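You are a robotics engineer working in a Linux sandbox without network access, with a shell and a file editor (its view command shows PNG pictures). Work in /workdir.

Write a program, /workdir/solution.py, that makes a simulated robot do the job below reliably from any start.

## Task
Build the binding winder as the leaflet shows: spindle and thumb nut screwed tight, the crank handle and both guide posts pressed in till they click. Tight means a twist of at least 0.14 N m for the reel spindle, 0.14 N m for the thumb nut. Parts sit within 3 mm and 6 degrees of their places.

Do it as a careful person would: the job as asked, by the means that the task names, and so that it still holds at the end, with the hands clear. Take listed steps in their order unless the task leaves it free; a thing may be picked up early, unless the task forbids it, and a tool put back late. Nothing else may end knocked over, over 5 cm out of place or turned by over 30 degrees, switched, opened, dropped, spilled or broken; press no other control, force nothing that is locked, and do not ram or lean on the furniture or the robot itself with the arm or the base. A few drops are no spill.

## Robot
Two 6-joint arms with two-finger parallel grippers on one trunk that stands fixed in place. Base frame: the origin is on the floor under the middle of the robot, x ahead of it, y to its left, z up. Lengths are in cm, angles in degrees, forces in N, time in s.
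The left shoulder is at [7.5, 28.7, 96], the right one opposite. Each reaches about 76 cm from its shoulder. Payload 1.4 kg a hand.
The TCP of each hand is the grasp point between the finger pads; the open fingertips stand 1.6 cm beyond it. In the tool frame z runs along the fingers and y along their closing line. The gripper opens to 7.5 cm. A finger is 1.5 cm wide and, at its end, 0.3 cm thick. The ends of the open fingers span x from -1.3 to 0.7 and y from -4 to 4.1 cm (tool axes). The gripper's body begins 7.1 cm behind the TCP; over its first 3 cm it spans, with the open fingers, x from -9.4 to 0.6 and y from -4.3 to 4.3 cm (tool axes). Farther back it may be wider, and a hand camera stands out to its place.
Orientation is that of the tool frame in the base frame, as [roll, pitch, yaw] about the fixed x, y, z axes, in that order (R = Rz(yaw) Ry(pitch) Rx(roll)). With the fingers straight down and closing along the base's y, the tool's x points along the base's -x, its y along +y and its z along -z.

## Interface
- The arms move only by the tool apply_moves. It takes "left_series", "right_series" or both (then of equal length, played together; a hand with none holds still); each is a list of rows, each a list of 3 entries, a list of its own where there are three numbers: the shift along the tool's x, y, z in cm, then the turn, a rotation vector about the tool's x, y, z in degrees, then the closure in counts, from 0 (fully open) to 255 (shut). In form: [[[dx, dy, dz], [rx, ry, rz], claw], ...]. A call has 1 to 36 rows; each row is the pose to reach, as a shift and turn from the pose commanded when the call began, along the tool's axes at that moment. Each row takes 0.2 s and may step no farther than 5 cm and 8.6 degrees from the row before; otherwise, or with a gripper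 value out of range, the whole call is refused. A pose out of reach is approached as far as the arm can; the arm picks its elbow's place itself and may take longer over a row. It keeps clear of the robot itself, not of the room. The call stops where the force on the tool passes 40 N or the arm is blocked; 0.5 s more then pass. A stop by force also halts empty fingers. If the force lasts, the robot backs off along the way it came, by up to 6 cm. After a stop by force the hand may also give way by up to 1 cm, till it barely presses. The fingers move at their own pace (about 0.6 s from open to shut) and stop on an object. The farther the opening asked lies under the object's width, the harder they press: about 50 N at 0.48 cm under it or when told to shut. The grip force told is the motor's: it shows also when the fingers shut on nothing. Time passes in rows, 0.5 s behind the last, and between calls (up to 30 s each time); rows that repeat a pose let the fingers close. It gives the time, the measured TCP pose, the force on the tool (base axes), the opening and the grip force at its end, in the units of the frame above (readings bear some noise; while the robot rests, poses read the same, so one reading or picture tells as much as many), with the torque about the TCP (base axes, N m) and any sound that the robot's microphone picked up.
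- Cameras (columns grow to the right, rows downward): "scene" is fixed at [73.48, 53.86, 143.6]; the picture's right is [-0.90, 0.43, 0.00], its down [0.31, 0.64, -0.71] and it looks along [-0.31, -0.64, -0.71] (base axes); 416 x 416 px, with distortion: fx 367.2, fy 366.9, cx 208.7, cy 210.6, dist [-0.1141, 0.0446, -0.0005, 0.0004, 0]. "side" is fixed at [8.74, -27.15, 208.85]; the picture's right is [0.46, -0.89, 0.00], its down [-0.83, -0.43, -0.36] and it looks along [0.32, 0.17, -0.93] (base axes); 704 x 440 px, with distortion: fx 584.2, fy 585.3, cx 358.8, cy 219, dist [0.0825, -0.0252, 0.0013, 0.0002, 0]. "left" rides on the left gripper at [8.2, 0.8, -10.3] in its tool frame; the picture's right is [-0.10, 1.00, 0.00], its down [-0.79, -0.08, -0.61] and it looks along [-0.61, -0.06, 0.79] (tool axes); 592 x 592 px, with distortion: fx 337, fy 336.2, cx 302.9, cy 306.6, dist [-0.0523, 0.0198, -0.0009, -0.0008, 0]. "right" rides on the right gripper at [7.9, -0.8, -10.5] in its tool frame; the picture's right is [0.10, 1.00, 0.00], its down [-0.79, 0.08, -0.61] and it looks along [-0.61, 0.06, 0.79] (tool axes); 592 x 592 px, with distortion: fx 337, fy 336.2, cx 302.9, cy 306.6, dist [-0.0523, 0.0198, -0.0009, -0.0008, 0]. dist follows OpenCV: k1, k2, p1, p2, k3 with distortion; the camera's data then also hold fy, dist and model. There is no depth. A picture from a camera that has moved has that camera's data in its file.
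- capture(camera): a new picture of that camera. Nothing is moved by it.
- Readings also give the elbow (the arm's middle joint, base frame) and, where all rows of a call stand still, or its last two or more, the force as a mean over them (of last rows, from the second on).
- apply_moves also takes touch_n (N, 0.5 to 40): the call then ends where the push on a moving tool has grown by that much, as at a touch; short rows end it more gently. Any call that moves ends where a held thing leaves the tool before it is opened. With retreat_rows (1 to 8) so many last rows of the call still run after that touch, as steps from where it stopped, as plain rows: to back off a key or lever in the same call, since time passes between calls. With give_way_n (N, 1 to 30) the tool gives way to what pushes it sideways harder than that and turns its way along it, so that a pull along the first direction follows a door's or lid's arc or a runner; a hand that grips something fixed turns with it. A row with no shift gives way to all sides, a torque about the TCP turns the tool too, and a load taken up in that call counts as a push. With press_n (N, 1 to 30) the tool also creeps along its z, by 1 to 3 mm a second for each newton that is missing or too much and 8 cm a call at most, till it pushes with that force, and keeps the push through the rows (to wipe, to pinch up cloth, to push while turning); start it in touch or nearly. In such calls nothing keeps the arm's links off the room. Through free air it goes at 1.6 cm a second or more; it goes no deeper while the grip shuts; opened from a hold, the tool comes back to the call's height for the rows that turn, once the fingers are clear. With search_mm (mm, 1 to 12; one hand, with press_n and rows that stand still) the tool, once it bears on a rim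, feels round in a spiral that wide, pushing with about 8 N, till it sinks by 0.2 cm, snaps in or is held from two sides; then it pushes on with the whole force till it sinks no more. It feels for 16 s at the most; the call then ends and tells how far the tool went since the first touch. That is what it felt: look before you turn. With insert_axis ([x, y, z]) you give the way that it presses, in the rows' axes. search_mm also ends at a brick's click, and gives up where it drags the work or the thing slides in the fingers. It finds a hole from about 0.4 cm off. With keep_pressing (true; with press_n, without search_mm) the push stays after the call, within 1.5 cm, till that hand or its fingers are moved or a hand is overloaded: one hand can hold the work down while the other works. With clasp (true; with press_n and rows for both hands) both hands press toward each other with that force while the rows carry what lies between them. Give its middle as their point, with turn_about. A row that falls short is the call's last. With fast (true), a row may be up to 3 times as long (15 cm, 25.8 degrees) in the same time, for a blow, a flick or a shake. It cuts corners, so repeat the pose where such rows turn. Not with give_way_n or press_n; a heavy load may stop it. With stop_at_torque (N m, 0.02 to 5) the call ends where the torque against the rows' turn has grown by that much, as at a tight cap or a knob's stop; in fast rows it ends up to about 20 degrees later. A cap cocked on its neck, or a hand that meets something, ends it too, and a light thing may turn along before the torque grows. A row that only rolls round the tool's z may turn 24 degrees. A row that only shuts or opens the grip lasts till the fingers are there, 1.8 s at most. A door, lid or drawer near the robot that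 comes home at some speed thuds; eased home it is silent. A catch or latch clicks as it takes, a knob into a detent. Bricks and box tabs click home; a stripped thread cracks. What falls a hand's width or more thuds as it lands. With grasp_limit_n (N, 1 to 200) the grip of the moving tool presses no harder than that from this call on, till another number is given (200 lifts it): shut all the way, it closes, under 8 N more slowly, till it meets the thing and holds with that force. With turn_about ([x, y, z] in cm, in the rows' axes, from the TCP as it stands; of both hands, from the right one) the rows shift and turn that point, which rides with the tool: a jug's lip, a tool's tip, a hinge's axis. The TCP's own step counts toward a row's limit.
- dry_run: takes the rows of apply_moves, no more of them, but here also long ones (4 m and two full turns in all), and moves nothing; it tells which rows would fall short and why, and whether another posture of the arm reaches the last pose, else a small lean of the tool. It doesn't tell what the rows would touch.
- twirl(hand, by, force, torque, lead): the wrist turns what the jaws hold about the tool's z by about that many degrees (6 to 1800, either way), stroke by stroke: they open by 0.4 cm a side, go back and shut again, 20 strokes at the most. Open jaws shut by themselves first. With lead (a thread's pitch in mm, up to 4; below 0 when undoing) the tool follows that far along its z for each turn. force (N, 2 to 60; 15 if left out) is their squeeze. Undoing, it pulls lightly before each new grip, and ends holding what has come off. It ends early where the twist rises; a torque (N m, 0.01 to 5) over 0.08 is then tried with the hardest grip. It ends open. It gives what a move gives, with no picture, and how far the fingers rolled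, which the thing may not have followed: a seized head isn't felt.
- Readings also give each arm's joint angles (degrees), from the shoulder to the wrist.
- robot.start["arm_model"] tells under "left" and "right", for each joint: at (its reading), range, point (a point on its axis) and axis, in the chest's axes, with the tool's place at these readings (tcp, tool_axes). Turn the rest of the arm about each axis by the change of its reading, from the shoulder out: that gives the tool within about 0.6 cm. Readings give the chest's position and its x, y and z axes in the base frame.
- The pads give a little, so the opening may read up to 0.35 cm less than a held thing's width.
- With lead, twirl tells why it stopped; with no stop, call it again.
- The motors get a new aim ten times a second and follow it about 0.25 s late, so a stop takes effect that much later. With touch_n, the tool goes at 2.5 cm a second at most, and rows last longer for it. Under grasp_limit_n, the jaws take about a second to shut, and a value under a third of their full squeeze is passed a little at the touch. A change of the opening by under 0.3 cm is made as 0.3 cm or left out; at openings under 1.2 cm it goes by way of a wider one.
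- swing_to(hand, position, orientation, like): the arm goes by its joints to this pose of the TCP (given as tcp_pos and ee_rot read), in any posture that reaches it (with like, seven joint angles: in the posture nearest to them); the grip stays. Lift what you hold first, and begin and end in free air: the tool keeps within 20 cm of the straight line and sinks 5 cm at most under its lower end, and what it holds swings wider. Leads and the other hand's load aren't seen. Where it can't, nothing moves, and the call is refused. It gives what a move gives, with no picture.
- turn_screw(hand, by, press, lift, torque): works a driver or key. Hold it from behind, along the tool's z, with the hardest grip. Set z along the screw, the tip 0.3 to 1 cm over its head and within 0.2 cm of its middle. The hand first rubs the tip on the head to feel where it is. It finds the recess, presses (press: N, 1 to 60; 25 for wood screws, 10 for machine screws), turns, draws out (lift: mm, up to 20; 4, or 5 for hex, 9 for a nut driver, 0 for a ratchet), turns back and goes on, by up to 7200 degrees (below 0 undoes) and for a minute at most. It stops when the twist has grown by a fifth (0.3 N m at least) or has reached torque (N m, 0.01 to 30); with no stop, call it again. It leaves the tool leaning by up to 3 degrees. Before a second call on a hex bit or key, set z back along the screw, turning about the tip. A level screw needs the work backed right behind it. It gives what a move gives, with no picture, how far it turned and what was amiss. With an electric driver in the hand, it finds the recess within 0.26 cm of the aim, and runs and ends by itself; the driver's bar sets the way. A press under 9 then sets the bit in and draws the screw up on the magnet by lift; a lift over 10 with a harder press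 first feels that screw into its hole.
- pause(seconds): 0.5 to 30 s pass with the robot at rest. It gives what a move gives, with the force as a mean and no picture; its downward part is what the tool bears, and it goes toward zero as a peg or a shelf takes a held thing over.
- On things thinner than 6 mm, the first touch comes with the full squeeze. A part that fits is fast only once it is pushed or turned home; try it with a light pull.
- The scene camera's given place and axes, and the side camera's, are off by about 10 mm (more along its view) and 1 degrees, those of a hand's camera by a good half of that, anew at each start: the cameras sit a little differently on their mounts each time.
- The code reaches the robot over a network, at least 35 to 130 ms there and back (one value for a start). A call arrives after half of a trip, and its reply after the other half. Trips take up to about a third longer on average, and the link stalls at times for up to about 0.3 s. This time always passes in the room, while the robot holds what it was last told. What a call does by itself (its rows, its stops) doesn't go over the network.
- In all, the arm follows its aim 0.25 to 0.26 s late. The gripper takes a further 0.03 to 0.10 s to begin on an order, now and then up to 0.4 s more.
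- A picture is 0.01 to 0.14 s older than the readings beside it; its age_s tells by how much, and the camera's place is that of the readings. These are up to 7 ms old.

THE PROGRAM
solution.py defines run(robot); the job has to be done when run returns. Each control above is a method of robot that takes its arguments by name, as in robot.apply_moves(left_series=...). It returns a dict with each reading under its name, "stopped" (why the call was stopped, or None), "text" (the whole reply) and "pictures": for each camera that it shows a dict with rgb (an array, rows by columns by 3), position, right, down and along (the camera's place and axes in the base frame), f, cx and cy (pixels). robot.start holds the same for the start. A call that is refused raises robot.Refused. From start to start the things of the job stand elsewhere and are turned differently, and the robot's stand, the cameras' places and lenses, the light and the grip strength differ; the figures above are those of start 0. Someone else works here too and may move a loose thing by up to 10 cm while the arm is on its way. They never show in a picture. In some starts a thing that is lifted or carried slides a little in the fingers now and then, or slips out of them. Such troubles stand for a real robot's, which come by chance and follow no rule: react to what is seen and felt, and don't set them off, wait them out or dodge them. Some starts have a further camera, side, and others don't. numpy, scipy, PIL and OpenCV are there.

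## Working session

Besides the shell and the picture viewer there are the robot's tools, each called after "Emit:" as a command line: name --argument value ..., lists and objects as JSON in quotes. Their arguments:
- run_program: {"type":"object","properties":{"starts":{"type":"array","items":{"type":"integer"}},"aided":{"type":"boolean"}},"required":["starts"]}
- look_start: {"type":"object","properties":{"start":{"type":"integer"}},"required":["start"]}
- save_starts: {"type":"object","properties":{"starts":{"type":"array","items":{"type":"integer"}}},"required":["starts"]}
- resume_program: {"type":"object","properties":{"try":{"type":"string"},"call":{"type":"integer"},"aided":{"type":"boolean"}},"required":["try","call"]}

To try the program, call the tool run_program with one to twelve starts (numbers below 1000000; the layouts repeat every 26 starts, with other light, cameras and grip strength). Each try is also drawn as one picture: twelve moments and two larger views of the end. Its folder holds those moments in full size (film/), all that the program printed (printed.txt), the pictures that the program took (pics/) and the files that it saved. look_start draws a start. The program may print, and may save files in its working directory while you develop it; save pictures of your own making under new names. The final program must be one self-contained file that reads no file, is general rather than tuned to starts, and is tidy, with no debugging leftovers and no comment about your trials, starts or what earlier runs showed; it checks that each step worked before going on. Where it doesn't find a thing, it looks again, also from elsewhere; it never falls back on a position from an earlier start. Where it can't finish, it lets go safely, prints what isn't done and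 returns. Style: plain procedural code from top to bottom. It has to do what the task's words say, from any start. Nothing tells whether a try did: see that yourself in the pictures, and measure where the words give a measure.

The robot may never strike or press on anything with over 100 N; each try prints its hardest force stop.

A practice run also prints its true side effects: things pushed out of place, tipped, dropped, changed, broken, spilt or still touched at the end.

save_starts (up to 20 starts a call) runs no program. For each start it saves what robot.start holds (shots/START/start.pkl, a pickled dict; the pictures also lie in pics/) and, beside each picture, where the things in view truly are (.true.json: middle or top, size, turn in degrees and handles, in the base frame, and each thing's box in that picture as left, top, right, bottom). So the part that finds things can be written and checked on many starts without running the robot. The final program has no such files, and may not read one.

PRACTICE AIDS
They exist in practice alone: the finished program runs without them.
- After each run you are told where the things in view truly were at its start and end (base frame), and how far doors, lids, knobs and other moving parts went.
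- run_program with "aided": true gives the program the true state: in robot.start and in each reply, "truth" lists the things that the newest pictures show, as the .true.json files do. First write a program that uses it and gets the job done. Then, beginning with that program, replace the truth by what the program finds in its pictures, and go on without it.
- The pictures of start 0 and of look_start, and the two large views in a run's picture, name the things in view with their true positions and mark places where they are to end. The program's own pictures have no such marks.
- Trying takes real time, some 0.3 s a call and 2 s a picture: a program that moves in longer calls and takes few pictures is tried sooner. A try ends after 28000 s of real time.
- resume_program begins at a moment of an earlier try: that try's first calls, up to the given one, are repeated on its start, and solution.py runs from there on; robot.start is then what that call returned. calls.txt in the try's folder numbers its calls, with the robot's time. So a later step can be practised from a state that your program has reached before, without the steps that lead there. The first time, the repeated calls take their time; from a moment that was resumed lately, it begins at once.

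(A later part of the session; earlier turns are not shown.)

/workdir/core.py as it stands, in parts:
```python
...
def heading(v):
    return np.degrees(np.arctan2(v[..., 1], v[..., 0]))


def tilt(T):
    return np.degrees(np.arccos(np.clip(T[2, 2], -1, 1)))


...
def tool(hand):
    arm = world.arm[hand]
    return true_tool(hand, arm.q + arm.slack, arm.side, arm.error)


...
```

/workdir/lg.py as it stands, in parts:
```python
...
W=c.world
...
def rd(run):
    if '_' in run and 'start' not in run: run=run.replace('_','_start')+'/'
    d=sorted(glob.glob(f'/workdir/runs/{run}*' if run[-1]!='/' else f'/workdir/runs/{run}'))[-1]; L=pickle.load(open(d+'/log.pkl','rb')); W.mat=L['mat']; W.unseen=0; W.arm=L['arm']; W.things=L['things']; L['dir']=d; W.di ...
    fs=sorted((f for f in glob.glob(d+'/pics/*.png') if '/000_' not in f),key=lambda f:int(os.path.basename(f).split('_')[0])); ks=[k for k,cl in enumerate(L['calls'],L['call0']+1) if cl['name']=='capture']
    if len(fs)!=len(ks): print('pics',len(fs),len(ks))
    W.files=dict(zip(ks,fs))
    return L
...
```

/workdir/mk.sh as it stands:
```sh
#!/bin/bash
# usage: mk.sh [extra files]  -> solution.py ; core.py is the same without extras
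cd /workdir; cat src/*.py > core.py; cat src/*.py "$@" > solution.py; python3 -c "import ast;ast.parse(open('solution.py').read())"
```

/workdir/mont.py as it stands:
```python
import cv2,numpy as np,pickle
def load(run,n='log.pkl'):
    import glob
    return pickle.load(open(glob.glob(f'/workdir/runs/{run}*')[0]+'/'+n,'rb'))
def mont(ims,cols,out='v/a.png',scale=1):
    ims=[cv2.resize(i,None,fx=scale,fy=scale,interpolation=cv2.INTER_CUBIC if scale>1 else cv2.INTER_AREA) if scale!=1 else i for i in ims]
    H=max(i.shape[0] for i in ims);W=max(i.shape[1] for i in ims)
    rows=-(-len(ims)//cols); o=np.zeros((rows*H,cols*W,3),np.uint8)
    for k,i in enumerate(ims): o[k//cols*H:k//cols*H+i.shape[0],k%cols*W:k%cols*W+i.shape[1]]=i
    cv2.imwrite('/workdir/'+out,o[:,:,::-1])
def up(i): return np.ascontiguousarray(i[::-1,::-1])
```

```bash
cd /workdir; python3 lg.py 036_50 t 0 570 base,carrier
```

```text
pics 40 39
498 confirm crank .75 [-.61 -.66 3.59 .01 -.09 -.09] T(68.6 -8.3 75.1 85 84)
498 rake crank right 50.00 20.00 [-.71 -.71 .] T(68.6 -8.3 75.1 85 84)
509 confirm crank .56 [-.13 -.28 9.16 .31 -.21 .02] T(67.7 -9.6 75.1 -125 84)
509 guess crank [66.47 -10.09 74.3] .00 .19 T(67.7 -9.6 75.1 -125 84)
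509 guess crank [69.43 -10.96 74.92] 84.57 .41 T(67.7 -9.6 75.1 -125 84)
509 guess crank [65.17 -9.7 74.94] 84.57 .58 T(67.7 -9.6 75.1 -125 84)
509 guess crank [69.37 -10.56 74.92] 84.56 .41 T(67.7 -9.6 75.1 -125 84)
509 guess crank [65.02 -10.12 74.94] 84.84 .50 T(67.7 -9.6 75.1 -125 84)
509 guess crank [69.43 -10.97 74.92] 84.74 .41 T(67.7 -9.6 75.1 -125 84)
509 guess crank [65.18 -9.69 74.94] 84.64 .57 T(67.7 -9.6 75.1 -125 84)
509 guess crank [64.72 9.87 77.11] .00 .07 T(67.7 -9.6 75.1 -125 84)
509 guess crank [63.61 6.68 77.73] 84.78 .00 T(67.7 -9.6 75.1 -125 84)
509 guess crank [65.28 10.72 77.73] 84.75 .00 T(67.7 -9.6 75.1 -125 84)
509 guess crank [64.91 10.47 77.74] 84.60 .00 T(67.7 -9.6 75.1 -125 84)
509 guess crank [63.53 6.49 78.94] 106.44 .00 T(67.7 -9.6 75.1 -125 84)
509 guess crank [66.41 12.96 77.11] .00 .00 T(67.7 -9.6 75.1 -125 84)
509 guess crank [68.57 14.99 77.4] 78.85 .00 T(67.7 -9.6 75.1 -125 84)
509 guess crank [65.43 11.99 78.] 92.53 .00 T(67.7 -9.6 75.1 -125 84)
509 guess crank [68.43 14.93 77.34] 78.12 .00 T(67.7 -9.6 75.1 -125 84)
509 guess crank [66.03 11.33 78.04] 94.00 .00 T(67.7 -9.6 75.1 -125 84)
509 guess crank [63.86 14.29 77.73] 84.76 .00 T(67.7 -9.6 75.1 -125 84)
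509 guess crank [67.81 12.43 77.73] 84.80 .00 T(67.7 -9.6 75.1 -125 84)
509 guess crank [68.72 18.9 74.3] .00 .00 T(67.7 -9.6 75.1 -125 84)
509 guess crank [66.8 20.94 74.92] 84.76 .00 T(67.7 -9.6 75.1 -125 84)
509 guess crank [70.48 18.6 74.92] 84.75 .00 T(67.7 -9.6 75.1 -125 84)
509 guess crank [68.36 17.73 74.92] 84.71 .00 T(67.7 -9.6 75.1 -125 84)
509 guess crank [69.59 21.92 74.92] 84.72 .00 T(67.7 -9.6 75.1 -125 84)
509 guess crank [70.69 20.81 74.92] 84.77 .00 T(67.7 -9.6 75.1 -125 84)
509 guess crank [68.35 17.12 74.92] 84.74 .00 T(67.7 -9.6 75.1 -125 84)
509 find_in crank .58 T(67.7 -9.6 75.1 -125 84)
509 plan crank right 125.00 2.40 2.60 False 17.92
511 approach crank .48 True [.01 .01 -.13 .04 -.05 .01] T(67.7 -9.6 75.1 -125 84)
514 at crank [.04 .25 .09 -. -.05 -.05]
517 sight crank .00 .63 [1.32 1.43 1.88 . .11 -.12] 1.70 T(67.5 -10.2 77.8 -116 84)
519 sight crank .00 .68 [-.84 -.69 -1.19 .05 -.03 -.06] 1.70 T(43.8 -26.8 78.0 -94 82)
520 down crank .30 [.08 -.29 -.23 .25 .01 .19] T(44.0 -27.0 75.3 -95 83)
526 confirm crank .81 [.01 .43 -2.51 .07 -.09 .03] T(44.0 -27.1 75.2 -94 84)
526 plan crank right 75.00 2.40 3.40 True .82
528 approach crank .71 True [-. -. .05 -.03 .01 -.] T(44.0 -27.1 75.2 -94 84)
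531 at crank [.14 -.25 -.01 .05 .02 .08]
534 sight crank .00 .63 [.19 1.06 -.72 -.02 -.03 -.09] 1.73 T(43.9 -27.2 77.8 -94 84)
536 sight crank .00 .69 [-.09 .46 .38 .03 .02 -.01] 1.73 T(61.2 -2.0 91.5 -82 3)
540 sight crank .00 .59 [-.17 1.07 .75 .05 .03 -.08] 1.73 T(61.0 -2.1 89.8 -82 2)
541 home crank [.08 1.27 .39] T(61.3 -2.1 89.8 -81 3)
544 sight crank .00 .67 [-.08 -.71 .41 -.02 .01 .03] 1.73 T(61.4 -2.2 89.1 -82 5)
544 rim crank .72 .10 [.21 .62 1.82] [.4 -.8 2.6] T(61.4 -2.2 89.1 -82 5)
547 sight crank .00 .65 [-.11 -.51 .48 -.05 .02 .18] 1.73 T(61.0 -2.1 88.5 -82 3)
547 rim crank .72 None [.03 -.02 .14] [4.7 4. -1.] T(61.0 -2.1 88.5 -82 3)
548 press crank 17 {'crank'} [.15 -.15 .59] T(60.9 -2.1 88.4 -81 2)
554 inspect crank .80 [.01 .02 .13] T(61.0 -2.0 88.5 -82 0)
554 socket 1.76
554 DONE crank T(61.0 -2.0 88.5 -82 0)
556 confirm post1 .69 [-.01 -. -.01 .04 -.01 -.] T(48.2 -12.3 80.3 -90 0) T(48.2 -16.5 80.3 -90 0)
556 plan post1 left 45.00 9.30 3.00 True .27
559 approach post1 .67 True [.01 -. . -.02 -.02 .] T(48.2 -12.3 80.3 -90 0) T(48.2 -16.5 80.3 -90 0)
561 at post1 [-.23 .19 -.33 -.02 .01 -.02]
564 sight post1 .00 .79 [-.04 -.98 .04 -.1 .02 .12] 1.26 T(48.1 -12.3 83.3 -90 0) T(48.2 -16.5 80.3 -90 0)
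566 sight post1 .00 .87 [-.14 .39 .14 .02 .02 -.05] 1.26 T(64.2 13.1 85.1 -61 1) T(48.2 -16.5 80.3 -90 0)
570 sight post1 .00 .78 [-.07 .49 .07 .04 .01 -.08] 1.26 T(63.9 12.9 83.4 -61 0) T(48.2 -16.5 80.3 -90 0)
```

View /workdir/runs/036_start50/film.png

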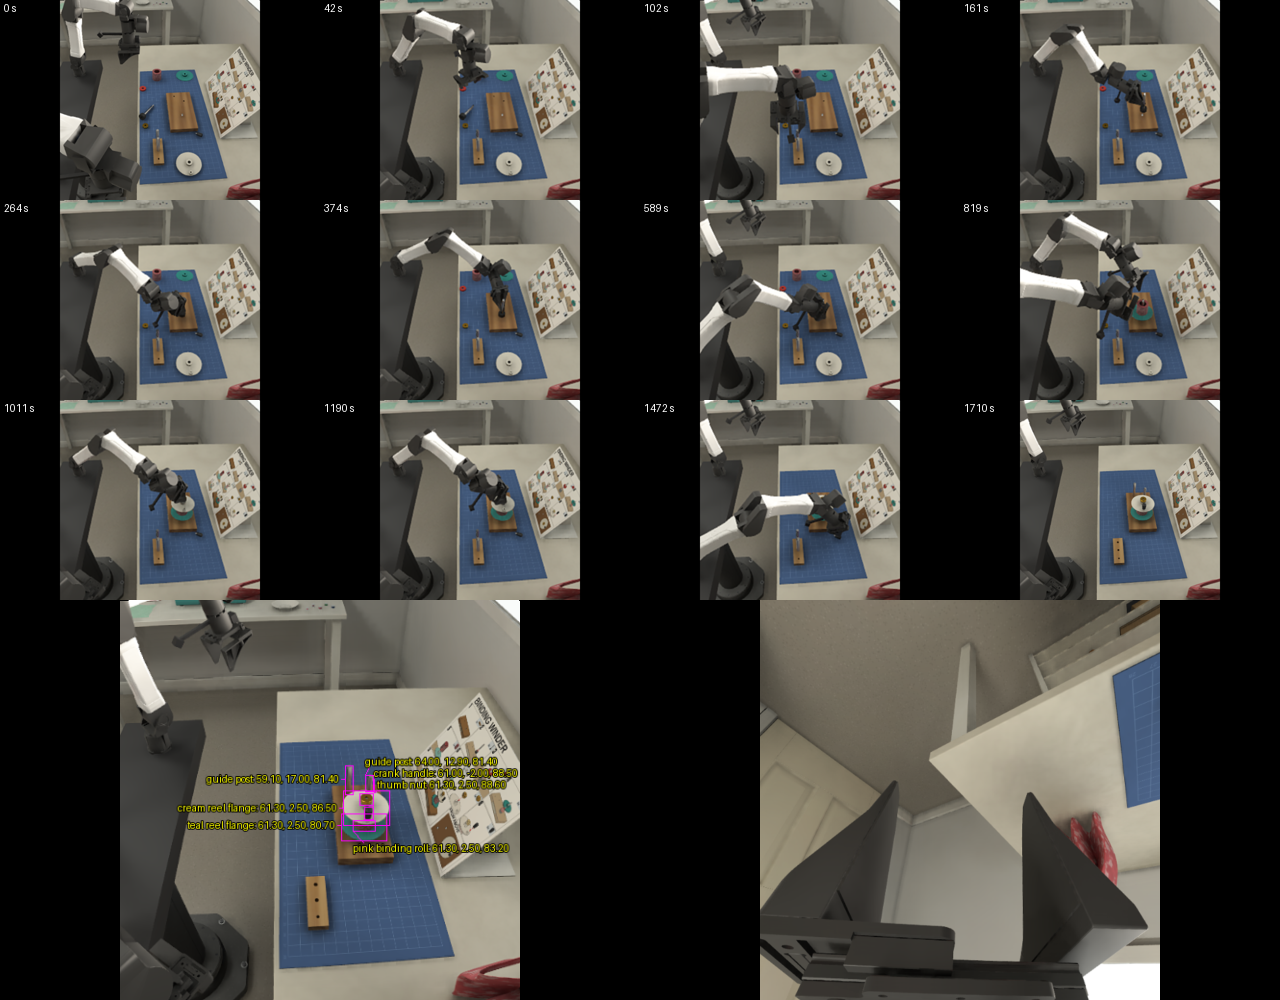

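```bash
cd /workdir; sed -i "s#^RESUME = .*#RESUME = None#" x_dbg.py; ./mk.sh x_dbg.py; grep -n "^RESUME" solution.py; cp -r src old/src_v6
```

```text
2290:RESUME = None
```

Emit:
run_program --starts '[52,53,54,56,57,58,59,60,61,62,76,102]' --aided true

```text
start 52: the program ran to its end; ended at 1698 s after 635 calls; force stops 0; side effects: none; picture: runs/037_start52/film.png
truly, at the start (base frame, cm): spacer ring middle [41.7, 9.8, 74.7], turned 157.0 degrees; teal reel flange middle [59.2, 19.8, 75.1], turned 157.0 degrees; pink binding roll middle [38.8, -3.5, 77.2], turned -11.0 degrees; cream reel flange middle [56.2, -33.5, 75.5], turned -90.0 degrees; reel spindle middle [68.9, -13.8, 75.5], turned 94.0 degrees; thumb nut middle [48.7, -21.5, 75.0], turned -66.0 degrees; crank handle middle [58.6, -24.5, 75.1], turned -58.0 degrees; guide post middle [43.2, -22.3, 80.3], turned -90.0 degrees; guide post middle [43.2, -26.5, 80.3], turned -90.0 degrees; post block middle [43.2, -26.5, 75.2], turned -90.0 degrees; blue class mat middle [53.2, -3.0, 74.1], turned -90.0 degrees; winder base middle [56.7, -3.0, 76.3], turned -90.0 degrees
truly, at the end (base frame, cm): spacer ring middle [56.5, -7.5, 79.5], turned 145.0 degrees; teal reel flange middle [56.6, -7.5, 80.7], turned 126.0 degrees; pink binding roll middle [56.5, -7.5, 83.2], turned -24.0 degrees; cream reel flange middle [56.5, -7.5, 86.5], turned -90.0 degrees; reel spindle middle [56.6, -7.5, 83.1], turned 141.0 degrees; thumb nut middle [56.6, -7.5, 88.6], turned -101.0 degrees; crank handle middle [56.5, -12.0, 88.5], turned -102.0 degrees; guide post middle [59.1, 3.0, 81.4], turned -71.0 degrees; guide post middle [54.2, 7.0, 81.4], turned -61.0 degrees; post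 block middle [43.3, -26.5, 75.2], turned -91.0 degrees
The winder is built.

start 53: the program ran to its end; ended at 1760 s after 644 calls; force stops 0; side effects: none; picture: runs/037_start53/film.png
truly, at the start (base frame, cm): spacer ring middle [34.4, 23.0, 74.7], turned 103.0 degrees; teal reel flange middle [58.9, 27.2, 75.1], turned -105.0 degrees; pink binding roll middle [34.3, 13.1, 77.2], turned -12.0 degrees; cream reel flange middle [47.9, -29.4, 75.5], turned -174.0 degrees; reel spindle middle [65.9, 1.6, 75.3], turned 22.0 degrees; thumb nut middle [55.9, -14.6, 75.0], turned -11.0 degrees; crank handle middle [30.9, -32.1, 75.1], turned -88.0 degrees; guide post middle [38.2, -17.3, 80.3], turned -90.0 degrees; guide post middle [38.2, -21.5, 80.3], turned -90.0 degrees; post block middle [38.2, -21.5, 75.2], turned -90.0 degrees; blue class mat middle [48.2, 2.0, 74.1], turned -90.0 degrees; winder base middle [51.7, 2.0, 76.3], turned -90.0 degrees
truly, at the end (base frame, cm): spacer ring middle [51.7, -2.5, 79.5], turned 126.0 degrees; teal reel flange middle [51.7, -2.5, 80.7], turned -134.0 degrees; pink binding roll middle [51.7, -2.5, 83.2], turned -40.0 degrees; cream reel flange middle [51.7, -2.5, 86.5], turned -90.0 degrees; reel spindle middle [51.7, -2.5, 83.1], turned 145.0 degrees; thumb nut middle [51.7, -2.5, 88.6], turned -38.0 degrees; crank handle middle [51.8, -7.0, 88.5], turned -149.0 degrees; guide post middle [54.2, 8.0, 81.4], turned -56.0 degrees; guide post middle [49.2, 12.0, 81.4], turned -50.0 degrees; post block middle [38.3, -21.3, 75.2], turned -90.0 degrees
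215 spacer the spacer is no longer where it was  
332 cream the cream slipped out of the fingers  
The winder is built.

start 54: the program ran to its end; ended at 1614 s after 589 calls; force stops 0; side effects: none; picture: runs/037_start54/film.png
truly, at the start (base frame, cm): spacer ring middle [43.2, 27.2, 74.7], turned -109.0 degrees; teal reel flange middle [60.7, 32.2, 75.1], turned 62.0 degrees; pink binding roll middle [44.5, 4.2, 77.2], turned 160.0 degrees; cream reel flange middle [63.8, -23.9, 75.5], turned -110.0 degrees; reel spindle middle [42.0, -18.5, 75.5], turned -65.0 degrees; thumb nut middle [72.0, -10.6, 75.0], turned -109.0 degrees; crank handle middle [47.8, -25.8, 75.1], turned 162.0 degrees; guide post middle [48.2, -12.3, 80.3], turned -90.0 degrees; guide post middle [48.2, -16.5, 80.3], turned -90.0 degrees; blue class mat middle [58.2, 7.0, 74.1], turned -90.0 degrees; winder base middle [61.7, 7.0, 76.3], turned -90.0 degrees; post block middle [48.2, -16.5, 75.2], turned -90.0 degrees
truly, at the end (base frame, cm): spacer ring middle [61.5, 2.5, 79.5], turned -136.0 degrees; teal reel flange middle [61.5, 2.5, 80.7], turned 31.0 degrees; pink binding roll middle [61.5, 2.5, 83.2], turned 169.0 degrees; cream reel flange middle [61.5, 2.5, 86.5], turned -93.0 degrees; reel spindle middle [61.5, 2.5, 83.1], turned -159.0 degrees; thumb nut middle [61.5, 2.5, 88.6], turned -102.0 degrees; crank handle middle [61.3, -2.0, 88.5], turned 177.0 degrees; guide post middle [64.1, 13.0, 81.4], turned -61.0 degrees; guide post middle [59.1, 17.0, 81.4], turned -44.0 degrees
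The winder is built.

start 56: the program ran to its end; ended at 1549 s after 550 calls; force stops 0; side effects: none; picture: runs/037_start56/film.png
truly, at the start (base frame, cm): spacer ring middle [26.0, -0.4, 74.7], turned -116.0 degrees; teal reel flange middle [56.9, 28.6, 75.1], turned 18.0 degrees; pink binding roll middle [34.6, 25.5, 77.2], turned 101.0 degrees; cream reel flange middle [44.5, -34.2, 75.5], turned 178.0 degrees; reel spindle middle [39.8, -22.8, 75.5], turned -42.0 degrees; thumb nut middle [31.9, 3.3, 75.0], turned -172.0 degrees; crank handle middle [34.8, -3.6, 75.1], turned -147.0 degrees; guide post middle [33.2, -22.3, 80.3], turned -90.0 degrees; guide post middle [33.2, -26.5, 80.3], turned -90.0 degrees; post block middle [33.2, -26.5, 75.2], turned -90.0 degrees; blue class mat middle [43.2, -3.0, 74.1], turned -90.0 degrees; winder base middle [46.7, -3.0, 76.3], turned -90.0 degrees
truly, at the end (base frame, cm): spacer ring middle [46.7, -7.6, 79.5], turned -67.0 degrees; teal reel flange middle [46.6, -7.5, 80.7], turned -24.0 degrees; pink binding roll middle [46.7, -7.5, 83.2], turned 90.0 degrees; cream reel flange middle [46.7, -7.5, 86.5], turned -94.0 degrees; reel spindle middle [46.6, -7.5, 83.1], turned -118.0 degrees; thumb nut middle [46.6, -7.5, 88.6], turned 155.0 degrees; crank handle middle [46.4, -12.0, 88.5], turned -172.0 degrees; guide post middle [49.2, 3.0, 81.4], turned -60.0 degrees; guide post middle [44.2, 7.0, 81.4], turned -50.0 degrees; post block middle [33.3, -26.5, 75.2], turned -90.0 degrees
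The winder is built.

start 57: the program ran to its end; ended at 1654 s after 583 calls; force stops 0; side effects: none; picture: runs/037_start57/film.png
truly, at the start (base frame, cm): spacer ring middle [29.3, 3.8, 74.7], turned 177.0 degrees; teal reel flange middle [52.9, 28.3, 75.1], turned -131.0 degrees; pink binding roll middle [32.2, 24.0, 77.2], turned -44.0 degrees; cream reel flange middle [44.0, -33.6, 75.5], turned 162.0 degrees; reel spindle middle [56.9, -26.0, 75.5], turned -58.0 degrees; thumb nut middle [25.0, -19.1, 75.0], turned -108.0 degrees; crank handle middle [58.2, -19.5, 75.1], turned -49.0 degrees; guide post middle [33.2, -22.3, 80.3], turned -90.0 degrees; guide post middle [33.2, -26.5, 80.3], turned -90.0 degrees; post block middle [33.2, -26.5, 75.2], turned -90.0 degrees; blue class mat middle [43.2, -3.0, 74.1], turned -90.0 degrees; winder base middle [46.7, -3.0, 76.3], turned -90.0 degrees; leaflet middle [74.4, -7.3, 87.3], turned -93.0 degrees
truly, at the end (base frame, cm): teal reel flange middle [46.6, -7.5, 80.7], turned -177.0 degrees; pink binding roll middle [46.6, -7.5, 83.2], turned -89.0 degrees; cream reel flange middle [46.5, -7.5, 86.5], turned -91.0 degrees; reel spindle middle [46.6, -7.6, 83.1], turned -135.0 degrees; thumb nut middle [46.6, -7.6, 88.6], turned -63.0 degrees; crank handle middle [46.5, -12.0, 88.5], turned -156.0 degrees; guide post middle [49.2, 2.9, 81.4], turned -60.0 degrees; guide post middle [44.2, 7.0, 81.4], turned -51.0 degrees; post block middle [33.3, -26.5, 75.2], turned -90.0 degrees
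The winder is built.

start 58: the program ran to its end; ended at 1823 s after 644 calls; force stops 0; side effects: none; picture: runs/037_start58/film.png
truly, at the start (base frame, cm): spacer ring middle [31.8, 0.8, 74.7], turned 173.0 degrees; teal reel flange middle [55.7, 29.3, 75.1], turned 81.0 degrees; pink binding roll middle [33.0, 15.2, 77.2], turned 54.0 degrees; cream reel flange middle [49.9, -26.6, 75.5], turned 94.0 degrees; reel spindle middle [61.8, -18.1, 75.5], turned 43.0 degrees; thumb nut middle [63.1, 2.0, 75.0], turned -118.0 degrees; crank handle middle [34.5, -21.5, 75.7], turned -153.0 degrees; guide post middle [38.2, -12.3, 80.3], turned -90.0 degrees; guide post middle [38.2, -16.5, 80.3], turned -90.0 degrees; post block middle [38.2, -16.5, 75.2], turned -90.0 degrees; blue class mat middle [48.2, 7.0, 74.1], turned -90.0 degrees; winder base middle [51.7, 7.0, 76.3], turned -90.0 degrees
truly, at the end (base frame, cm): teal reel flange middle [51.6, 2.6, 80.7], turned 47.0 degrees; pink binding roll middle [51.7, 2.6, 83.2], turned 33.0 degrees; cream reel flange middle [51.7, 2.6, 86.5], turned -93.0 degrees; reel spindle middle [51.6, 2.5, 83.1], turned -63.0 degrees; thumb nut middle [51.6, 2.5, 88.6], turned -119.0 degrees; crank handle middle [51.5, -1.9, 88.5], turned -162.0 degrees; guide post middle [49.2, 17.0, 81.4], turned -58.0 degrees; guide post middle [54.2, 13.0, 81.4], turned -39.0 degrees; post block middle [38.3, -16.5, 75.2], turned -90.0 degrees
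359 nut the nut is no longer where it was  
The winder is built.

start 59: the program ran to its end; ended at 1682 s after 615 calls; force stops 0; side effects: none; picture: runs/037_start59/film.png
truly, at the start (base frame, cm): spacer ring middle [42.3, 19.4, 74.7], turned -127.0 degrees; teal reel flange middle [59.5, 30.3, 75.1], turned -151.0 degrees; pink binding roll middle [43.4, 35.8, 77.2], turned 53.0 degrees; cream reel flange middle [54.7, -22.5, 75.5], turned -109.0 degrees; reel spindle middle [43.9, 0.6, 75.5], turned 169.0 degrees; thumb nut middle [60.2, -11.0, 75.0], turned 24.0 degrees; crank handle middle [36.3, -27.1, 75.1], turned 165.0 degrees; guide post middle [43.2, -12.3, 80.3], turned -90.0 degrees; guide post middle [43.2, -16.5, 80.3], turned -90.0 degrees; blue class mat middle [53.2, 7.0, 74.1], turned -90.0 degrees; winder base middle [56.7, 7.0, 76.3], turned -90.0 degrees; post block middle [43.2, -16.5, 75.2], turned -90.0 degrees
truly, at the end (base frame, cm): teal reel flange middle [56.2, 2.6, 80.7], turned 162.0 degrees; pink binding roll middle [56.3, 2.5, 83.2], turned 7.0 degrees; cream reel flange middle [56.2, 2.4, 86.5], turned -92.0 degrees; reel spindle middle [56.2, 2.5, 83.1], turned 164.0 degrees; thumb nut middle [56.2, 2.5, 88.6], turned 24.0 degrees; crank handle middle [56.1, -2.0, 88.5], turned -165.0 degrees; guide post middle [54.1, 17.0, 81.4], turned -51.0 degrees; guide post middle [59.0, 12.9, 81.4], turned -31.0 degrees; post block middle [43.2, -16.5, 75.2], turned -90.0 degrees
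The winder is built.

start 60: the program ran to its end; ended at 1788 s after 645 calls; force stops 0; side effects: none; picture: runs/037_start60/film.png
truly, at the start (base frame, cm): spacer ring middle [42.3, -2.1, 74.7], turned -3.0 degrees; teal reel flange middle [63.9, 23.5, 75.1], turned 19.0 degrees; pink binding roll middle [42.8, 12.1, 77.2], turned 139.0 degrees; cream reel flange middle [60.1, -31.9, 75.5], turned 95.0 degrees; reel spindle middle [51.4, -17.3, 75.5], turned 17.0 degrees; thumb nut middle [66.7, -7.5, 75.0], turned 93.0 degrees; crank handle middle [48.7, -26.0, 75.1], turned 153.0 degrees; guide post middle [43.2, -17.3, 80.3], turned -90.0 degrees; guide post middle [43.2, -21.5, 80.3], turned -90.0 degrees; post block middle [43.2, -21.5, 75.2], turned -90.0 degrees
truly, at the end (base frame, cm): spacer ring middle [56.7, -2.5, 79.5], turned -15.0 degrees; teal reel flange middle [56.7, -2.5, 80.7], turned -2.0 degrees; pink binding roll middle [56.7, -2.5, 83.2], turned 116.0 degrees; cream reel flange middle [56.7, -2.5, 86.5], turned -91.0 degrees; reel spindle middle [56.7, -2.6, 83.1], turned -104.0 degrees; thumb nut middle [56.7, -2.6, 88.6], turned 126.0 degrees; crank handle middle [56.6, -7.0, 88.5], turned -147.0 degrees; guide post middle [59.2, 7.9, 81.4], turned -60.0 degrees; guide post middle [54.2, 11.9, 81.4], turned -59.0 degrees; post block middle [43.3, -21.4, 75.2], turned -90.0 degrees
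The winder is built.

start 61: the program ran to its end; ended at 1886 s after 695 calls; force stops 0; side effects: none; picture: runs/037_start61/film.png
truly, at the start (base frame, cm): spacer ring middle [49.2, 17.5, 74.7], turned -104.0 degrees; teal reel flange middle [72.8, 35.2, 75.1], turned -74.0 degrees; pink binding roll middle [49.2, 33.0, 77.2], turned 117.0 degrees; cream reel flange middle [67.1, -22.1, 75.5], turned -156.0 degrees; reel spindle middle [49.2, 10.4, 75.5], turned 166.0 degrees; thumb nut middle [47.1, -12.7, 75.0], turned -160.0 degrees; crank handle middle [47.0, -20.7, 75.2], turned 21.0 degrees; guide post middle [53.2, -12.3, 80.3], turned -90.0 degrees; guide post middle [53.2, -16.5, 80.3], turned -90.0 degrees; blue class mat middle [63.2, 7.0, 74.1], turned -90.0 degrees; winder base middle [66.7, 7.0, 76.3], turned -90.0 degrees; post block middle [53.2, -16.5, 75.2], turned -90.0 degrees
truly, at the end (base frame, cm): spacer ring middle [64.1, 1.7, 79.5], turned -108.0 degrees; teal reel flange middle [64.1, 1.7, 80.7], turned -101.0 degrees; pink binding roll middle [64.1, 1.7, 83.2], turned 87.0 degrees; cream reel flange middle [64.1, 1.7, 86.5], turned -103.0 degrees; reel spindle middle [64.1, 1.7, 83.1], turned -136.0 degrees; thumb nut middle [64.1, 1.7, 88.6], turned -142.0 degrees; crank handle middle [63.1, -2.7, 88.5], turned -124.0 degrees; guide post middle [63.5, 16.4, 81.4], turned -69.0 degrees; guide post middle [67.9, 11.7, 81.4], turned -98.0 degrees
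The winder is built.

start 62: the program ran to its end; ended at 1868 s after 661 calls; force stops 0; side effects: none; picture: runs/037_start62/film.png
truly, at the start (base frame, cm): spacer ring middle [45.4, -12.3, 74.7], turned -165.0 degrees; teal reel flange middle [45.0, -0.7, 75.1], turned 34.0 degrees; pink binding roll middle [50.8, 25.4, 77.2], turned -17.0 degrees; cream reel flange middle [61.2, -33.5, 75.5], turned -90.0 degrees; reel spindle middle [72.8, -27.7, 75.4], turned -53.0 degrees; thumb nut middle [50.8, -39.9, 75.0], turned 147.0 degrees; crank handle middle [43.3, -17.5, 75.1], turned 180.0 degrees; guide post middle [48.2, -22.3, 80.3], turned -90.0 degrees; guide post middle [48.2, -26.5, 80.3], turned -90.0 degrees; post block middle [48.2, -26.5, 75.2], turned -90.0 degrees; blue class mat middle [58.2, -3.0, 74.1], turned -90.0 degrees; winder base middle [61.7, -3.0, 76.3], turned -90.0 degrees
truly, at the end (base frame, cm): spacer ring middle [61.0, -8.3, 79.5], turned 165.0 degrees; teal reel flange middle [61.0, -8.3, 80.7], turned 2.0 degrees; pink binding roll middle [61.0, -8.3, 83.2], turned -58.0 degrees; cream reel flange middle [61.0, -8.4, 86.5], turned -94.0 degrees; reel spindle middle [61.0, -8.4, 83.1], turned -146.0 degrees; thumb nut middle [61.0, -8.4, 88.6], turned 167.0 degrees; crank handle middle [60.7, -12.9, 88.5], turned -147.0 degrees; guide post middle [64.0, 1.9, 81.4], turned -62.0 degrees; guide post middle [59.3, 6.2, 81.4], turned -63.0 degrees; post block middle [48.2, -26.5, 75.2], turned -90.0 degrees
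75 spindle the spindle is no longer where it was  
The winder is built.

start 76: the program ran to its end; ended at 1687 s after 586 calls; force stops 0; side effects: winder knob is still touched; picture: runs/037_start76/film.png
truly, at the start (base frame, cm): spacer ring middle [41.6, 27.1, 74.7], turned 90.0 degrees; teal reel flange middle [68.8, 38.5, 75.1], turned 45.0 degrees; pink binding roll middle [50.6, 36.7, 77.2], turned 47.0 degrees; cream reel flange middle [61.2, -23.5, 75.5], turned -90.0 degrees; reel spindle middle [44.1, 8.2, 75.5], turned 132.0 degrees; thumb nut middle [42.7, -1.6, 75.0], turned -2.0 degrees; crank handle middle [68.6, -8.3, 75.1], turned 85.0 degrees; guide post middle [48.2, -12.3, 80.3], turned -90.0 degrees; guide post middle [48.2, -16.5, 80.3], turned -90.0 degrees; post block middle [48.2, -16.5, 75.2], turned -90.0 degrees; blue class mat middle [58.2, 7.0, 74.1], turned -90.0 degrees; winder base middle [61.7, 7.0, 76.3], turned -90.0 degrees
truly, at the end (base frame, cm): spacer ring middle [60.4, 4.2, 79.5], turned 80.0 degrees; teal reel flange middle [60.4, 4.2, 80.7], turned -14.0 degrees; pink binding roll middle [60.4, 4.2, 83.2], turned -2.0 degrees; cream reel flange middle [60.4, 4.2, 86.5], turned -108.0 degrees; reel spindle middle [60.4, 4.2, 83.1], turned 113.0 degrees; thumb nut middle [60.4, 4.2, 88.6], turned 5.0 degrees; crank handle middle [66.1, -8.7, 84.6], turned -99.0 degrees; guide post middle [48.3, -12.2, 80.3], turned -90.0 degrees; guide post middle [48.3, -16.4, 80.3], turned -90.0 degrees; winder base middle [61.4, 8.6, 76.3], turned -102.0 degrees; blue class mat middle [58.3, 7.1, 74.1], turned -90.0 degrees; post block middle [48.3, -16.4, 75.2], turned -90.0 degrees; leaflet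 middle [89.4, 9.4, 87.3], turned -93.0 degrees
497 crank no place to put the crank down  
504 crank no place to put the crank down  
514 crank no place to put the crank down  
517 left the left hand is held back  
526 crank no place to put the crank down  
536 crank no place to put the crank down  
Not done: crank, post1, post2 (no place to put the crank down)

start 102: the program ran to its end; ended at 1850 s after 668 calls; force stops 0; side effects: none; picture: runs/037_start102/film.png
truly, at the start (base frame, cm): spacer ring middle [41.6, 27.1, 74.7], turned 90.0 degrees; teal reel flange middle [68.8, 38.5, 75.1], turned 45.0 degrees; pink binding roll middle [50.6, 36.7, 77.2], turned 47.0 degrees; cream reel flange middle [61.2, -23.5, 75.5], turned -90.0 degrees; reel spindle middle [44.1, 8.1, 75.5], turned 132.0 degrees; thumb nut middle [42.7, -1.6, 75.0], turned -2.0 degrees; crank handle middle [68.6, -8.3, 75.1], turned 85.0 degrees; guide post middle [48.2, -12.3, 80.3], turned -90.0 degrees; guide post middle [48.2, -16.5, 80.3], turned -90.0 degrees; post block middle [48.2, -16.5, 75.2], turned -90.0 degrees; blue class mat middle [58.2, 7.0, 74.1], turned -90.0 degrees; winder base middle [61.7, 7.0, 76.3], turned -90.0 degrees
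truly, at the end (base frame, cm): spacer ring middle [59.4, 2.4, 79.5], turned 83.0 degrees; teal reel flange middle [59.5, 2.5, 80.7], turned -22.0 degrees; pink binding roll middle [59.5, 2.4, 83.2], turned 2.0 degrees; cream reel flange middle [59.5, 2.4, 86.5], turned -104.0 degrees; reel spindle middle [59.5, 2.4, 83.1], turned 122.0 degrees; thumb nut middle [59.5, 2.4, 88.6], turned 8.0 degrees; crank handle middle [58.4, -1.9, 88.5], turned 121.0 degrees; guide post middle [59.5, 17.1, 81.4], turned -60.0 degrees; guide post middle [63.8, 12.3, 81.4], turned -90.0 degrees
The winder is built.
```

```bash
cd /workdir; python3 lg.py 037_76 t 470 600 base,carrier,guess; cat ev.py; python3 ev.py 037_76 037_61 037_102 037_62
```

```text
470 approach nut .82 True [. .04 . .01 -.02 -.] T(60.4 4.2 88.6 7 0)
480 firm nut -3 .05 .28 T(60.4 4.2 88.6 5 0)
486 inspect nut .94 [.05 .11 .04] T(60.4 4.2 88.6 5 0)
486 DONE nut T(60.4 4.2 88.6 5 0)
490 confirm crank .75 [.31 -.14 -.94 -.02 .02 -.01] T(68.7 -8.3 75.2 95 84)
490 plan crank right 130.00 2.40 4.40 False 21.86
493 approach crank .64 True [-.01 -.01 .03 .03 -.02 .01] T(68.7 -8.3 75.2 95 84)
494 at crank [-.01 .09 -.09 -.09 .01 .06]
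497 sight crank .00 .49 [-2.1 22.77 -1.74 -.36 -.04 .44] 1.72 T(67.8 -8.6 77.7 -120 84)
497 TROUBLE crank no place to put the crank down T(67.8 -8.6 77.7 -120 84)
500 sight crank .00 .73 [.21 -.11 .11 .05 .01 -.08] 1.72 T(67.8 -8.6 80.4 -120 84)
502 confirm base .89 [.01 -.01 -.16 -.06 . .01] T(61.4 8.6 76.3 -102 0)
504 confirm block 1.00 [-.02 -. -.02 -.07 -.07 -.] T(48.3 -16.4 75.2 -90 0)
504 TROUBLE crank no place to put the crank down T(67.9 -8.5 80.7 -121 84)
509 sight crank .00 .74 [-.26 .14 -.14 .04 -.02 -.08] 1.72 T(67.8 -8.4 83.0 -120 84)
512 confirm base .81 [-. -.02 .09 .02 . .] T(61.4 8.6 76.3 -102 0)
514 confirm block .98 [-.01 -. -.08 .03 .01 -.01] T(48.3 -16.4 75.2 -90 0)
514 TROUBLE crank no place to put the crank down T(67.9 -8.3 83.6 -122 83)
516 STOP left ['row 3 (row 3: the arm would meet the other arm; short by .7 cm and .0 degrees)'] 7.47
517 TROUBLE left the left hand is held back
519 STOP right ['row 3 (row 3: the arm would meet the other arm; short by .3 cm and 1.0 degrees)'] 1.72
521 sight crank .00 .73 [-.4 .2 -.21 .03 -.02 -.08] 1.72 T(67.9 -8.3 85.4 -123 83)
524 confirm base .83 [-. -.01 -.01 . -. -.] T(61.4 8.6 76.3 -102 0)
526 confirm block 1.00 [-.02 -. .03 -.01 -.04 -.] T(48.3 -16.4 75.2 -90 0)
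526 TROUBLE crank no place to put the crank down T(67.9 -8.3 85.5 -124 83)
531 sight crank .00 .82 [-.09 -.27 -.05 .02 .01 -.04] 1.72 T(67.7 -8.4 87.4 -124 83)
534 confirm base .82 [-. -.02 . -. -. .] T(61.4 8.6 76.3 -102 0)
536 confirm block 1.00 [-.03 -. -.01 .01 -.01 -.] T(48.3 -16.4 75.2 -90 0)
536 TROUBLE crank no place to put the crank down T(67.6 -8.3 87.4 -124 83)
541 sight crank .00 .72 [.08 .11 .04 .02 -. -.05] 1.72 T(67.1 -8.5 85.7 -115 85)
544 confirm base .84 [-.01 -.01 .01 .01 -. -.] T(61.4 8.6 76.3 -102 0)
546 confirm block 1.00 [-.02 -.01 -.03 . -. -.] T(48.3 -16.4 75.2 -90 0)
546 TROUBLE crank no place to put the crank down T(67.0 -8.6 85.4 -113 85)
551 sight crank .00 .67 [-.61 .31 -.32 .05 -.03 -.09] 1.72 T(66.7 -8.6 84.8 -108 86)
554 confirm base .80 [-.01 -. -.03 -. . -.] T(61.4 8.6 76.3 -102 0)
556 confirm block .98 [-. -. .15 -.02 .05 -.] T(48.3 -16.4 75.2 -90 0)
556 TROUBLE crank no place to put the crank down T(66.7 -8.6 84.9 -108 86)
561 sight crank .00 .67 [-.04 -.02 -.02 .03 -.01 -.07] 1.72 T(66.5 -8.7 84.4 -104 87)
564 confirm base .84 [-.01 -.01 .01 . -. -.] T(61.4 8.6 76.3 -102 0)
566 confirm block .98 [-.01 -. -.06 .01 -.01 -.] T(48.3 -16.4 75.2 -90 0)
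566 TROUBLE no place to put the crank down T(66.4 -8.7 84.3 -102 87)
571 sight crank .00 .68 [-. . -. .02 -.01 -.06] 1.72 T(66.3 -8.8 84.2 -100 88)
574 confirm base .83 [-.01 -.01 .01 . -. .] T(61.4 8.6 76.3 -102 0)
576 confirm block .97 [-.01 -. -.01 -. -.01 -.] T(48.3 -16.4 75.2 -90 0)
576 TROUBLE no place to put the crank down T(66.3 -8.7 84.1 -100 88)
581 sight crank .00 .66 [-.44 .08 -.23 .02 -.02 -.05] 1.72 T(66.1 -8.8 84.5 -99 88)
584 confirm base .86 [-.01 -. -. . -. -.] T(61.4 8.6 76.3 -102 0)
586 confirm block .99 [-.01 -. .05 . -. -.] T(48.3 -16.4 75.2 -90 0)
586 TROUBLE no place to put the crank down T(66.1 -8.7 84.6 -99 88)
from lg import *
def events(L):
    """jumps of things in the truth, with what the hands did"""
    last={}; out=[]
    for k,cl in enumerate(L['calls'],L['call0']+1):
        r=cl['reply']
        for n in ('base','block','spindle','spacer','teal','roll','cream','nut','crank'):
            t=tru(r.get('truth'),n)
            if not t: continue
            t=np.array(t[0])
            held=n in cl['held'].values()
            if n in last and not held and not last[n][1] and (c.norm(t[:3]-last[n][0][:3])>.45 or (n in('base','block') and abs(t[3]-last[n][0][3])>1)):
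                out.append('%d %s %s %s>%s'%(k,n,cl['name'][:5]+''.join(h[0] for h in cl['hand']),last[n][0],t))
            last[n]=(t,held)
        if 'left the tool' in str(r.get('stopped')) and cl['hand']:
            n=[x for x in cl['held'].values() if x]; h=cl['hand'][0]
            out.append('%d DROP %s t=%d row%s tcp %s -> %s'%(k,n,r['clock'],r['stopped'].split()[3],r[h+'_tcp_pos'],tru(r.get('truth'),n[0]) if n else ''))
    return out
if __name__=='__main__':
    for run in sys.argv[1:]:
        print(run); print('\n'.join(events(rd(run))))
037_76
125 spindle applyl [  60.4    2.1   83.5 -118.     0. ]>[ 59.9   2.1  83.5 134.    0. ]
148 base applyl [ 60.2   6.4  76.3 -99.    0. ]>[ 60.5   6.9  76.3 -98.    0. ]
148 spindle applyl [ 59.5   2.   83.3 -69.    0. ]>[ 59.8   2.5  83.3 -72.    0. ]
171 base applyl [ 60.6   6.7  76.3 -99.    0. ]>[  61.4    8.6   76.3 -102.     0. ]
171 spindle applyl [ 59.9   2.2  83.1 131.    0. ]>[ 60.5   4.2  83.1 126.    0. ]
495 crank applyr [68.7 -8.3 75.2 95.  84. ]>[  67.8   -8.8   75.2 -119.    84. ]
037_61
348 base applyr [ 66.3   7.2  76.3 -91.    0. ]>[ 65.1   6.4  76.3 -96.    0. ]
348 spindle applyr [  66.2    2.7   83.1 -128.     0. ]>[  64.7    2.    83.1 -132.     0. ]
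348 spacer applyr [  66.3    2.6   79.5 -100.     0. ]>[  64.7    1.9   79.5 -104.     0. ]
348 teal applyr [ 66.1   2.7  80.7 -92.    0. ]>[ 64.6   2.   80.7 -96.    0. ]
348 roll applyr [66.1  2.7 83.2 96.   0. ]>[64.5  2.  83.2 91.   0. ]
363 spindle applyr [  64.7    2.    83.1 -132.     0. ]>[  65.2    1.9   83.4 -132.     3. ]
363 teal applyr [ 64.6   2.   80.7 -96.    0. ]>[ 65.    1.9  81.  -96.    3. ]
363 roll applyr [64.6  2.  83.2 91.   0. ]>[65.1  2.  83.5 91.   3. ]
364 spindle applyr [  65.2    1.9   83.4 -132.     3. ]>[  64.8    2.    83.1 -132.     0. ]
364 roll applyr [65.1  2.  83.5 91.   3. ]>[64.6  2.  83.2 91.   0. ]
367 base applyr [ 65.2   6.5  76.3 -96.    0. ]>[ 64.7   6.1  76.3 -98.    0. ]
367 spindle applyr [  64.8    2.    83.1 -132.     0. ]>[  64.1    1.7   83.1 -134.     0. ]
367 spacer applyr [  64.8    2.    79.5 -104.     0. ]>[  64.1    1.6   79.5 -106.     0. ]
367 teal applyr [ 64.7   2.   80.7 -96.    0. ]>[ 64.    1.7  80.7 -98.    0. ]
367 roll applyr [64.6  2.  83.2 91.   0. ]>[63.9  1.7 83.2 89.   0. ]
037_102
163 base applyl [ 60.    6.5  76.3 -99.    0. ]>[ 60.4   7.1  76.3 -99.    0. ]
163 spindle applyl [  59.3    2.    83.1 -137.     0. ]>[  59.8    2.7   83.1 -137.     0. ]
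174 base applyl [ 60.6   6.7  76.4 -98.    0. ]>[  60.1    6.7   76.4 -100.     0. ]
174 spindle applyl [ 60.    2.2  83.1 141.    0. ]>[ 59.3   2.3  83.1 136.    0. ]
568 crank applyr [68.7 -8.3 75.2 86.  84. ]>[ 68.1  -8.8  75.2 131.   85. ]
037_62
589 crank applyr [  60.2  -12.8   88.4 -154.     0. ]>[  60.7  -12.9   88.5 -147.     1. ]
```

View /workdir/runs/037_start76/film.png

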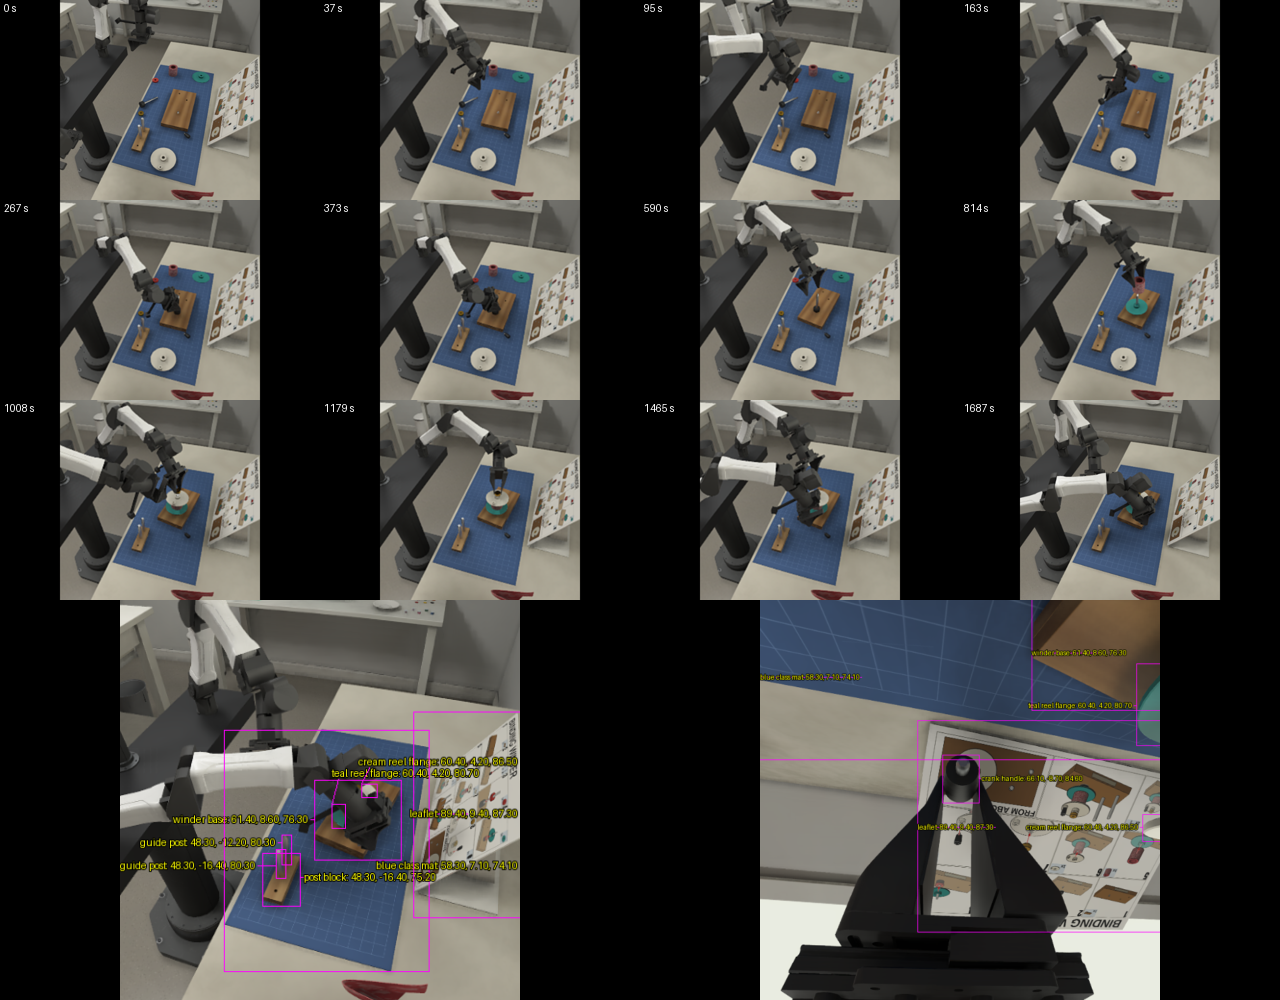

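```bash
cd /workdir; cat > t43.py <<'EOF'
from lg import *
from core import *
L=rd('037_76')
for e in L['log']:
    if 488<e['call']<505 and e['text'].split()[0] in('plan','at','sight','approach'):
        W.arm=e['arm']; W.things=dict(e['things']); T=tool('right'); C=W.things['crank']
        print(e['call'],e['text'][:20],'tool',T[:3,3],180-tilt(T),heading(T[:3,2]),T[:3,1],'crank',C[:3,3],tilt(C),heading(C[:3,2]))
        if W.arm['right'].grip is not None: print('   grip',W.arm['right'].grip[:3,2],W.arm['right'].grip[:3,3])
EOF
python3 t43.py; python3 lg.py 037_76 p 490,493,497,500 4 4 400
```

```text
490 plan crank right 130 tool [65.89 -9.2  82.27] 39.96852096984327 39.7207658227365 [-0.64  0.77 -0.01] crank [67.43 -6.79 74.96] 85.10647965424734 -34.35503427705331
   grip [-0.79 -0.   -0.61] [1.75 0.02 2.27]
493 approach crank 0.64  tool [68.9  -8.3  79.48] 45.37711282169175 4.730832417865897 [-0.1   1.   -0.02] crank [67.43 -6.79 74.96] 85.10647965424734 -34.35503427705331
   grip [-0.79 -0.   -0.61] [1.75 0.02 2.27]
494 at crank [-0.01  0.0 tool [68.64 -8.21 76.28] 44.82605052933201 4.479780459472365 [-0.1   1.   -0.02] crank [67.43 -6.79 74.96] 85.10647965424734 -34.35503427705331
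   grip [-0.79 -0.   -0.61] [1.75 0.02 2.27]
497 sight crank 0.00 0.4 tool [68.67 -8.09 78.67] 45.319039560360295 4.241464052374035 [-0.09  1.   -0.01] crank [67.03 -8.12 77.47] 84.145355248043 2.087038827973889
   grip [-0.77 -0.05  0.64] [ 1.99  0.13 -0.32]
500 sight crank 0.00 0.7 tool [68.71 -8.05 81.39] 45.34419019852487 4.197292306380886 [-0.09  1.   -0.01] crank [67.64 -8.08 80.15] 106.92068857214542 4.410686388028091
   grip [-0.47 -0.01  0.89] [1.63 0.09 0.12]
```

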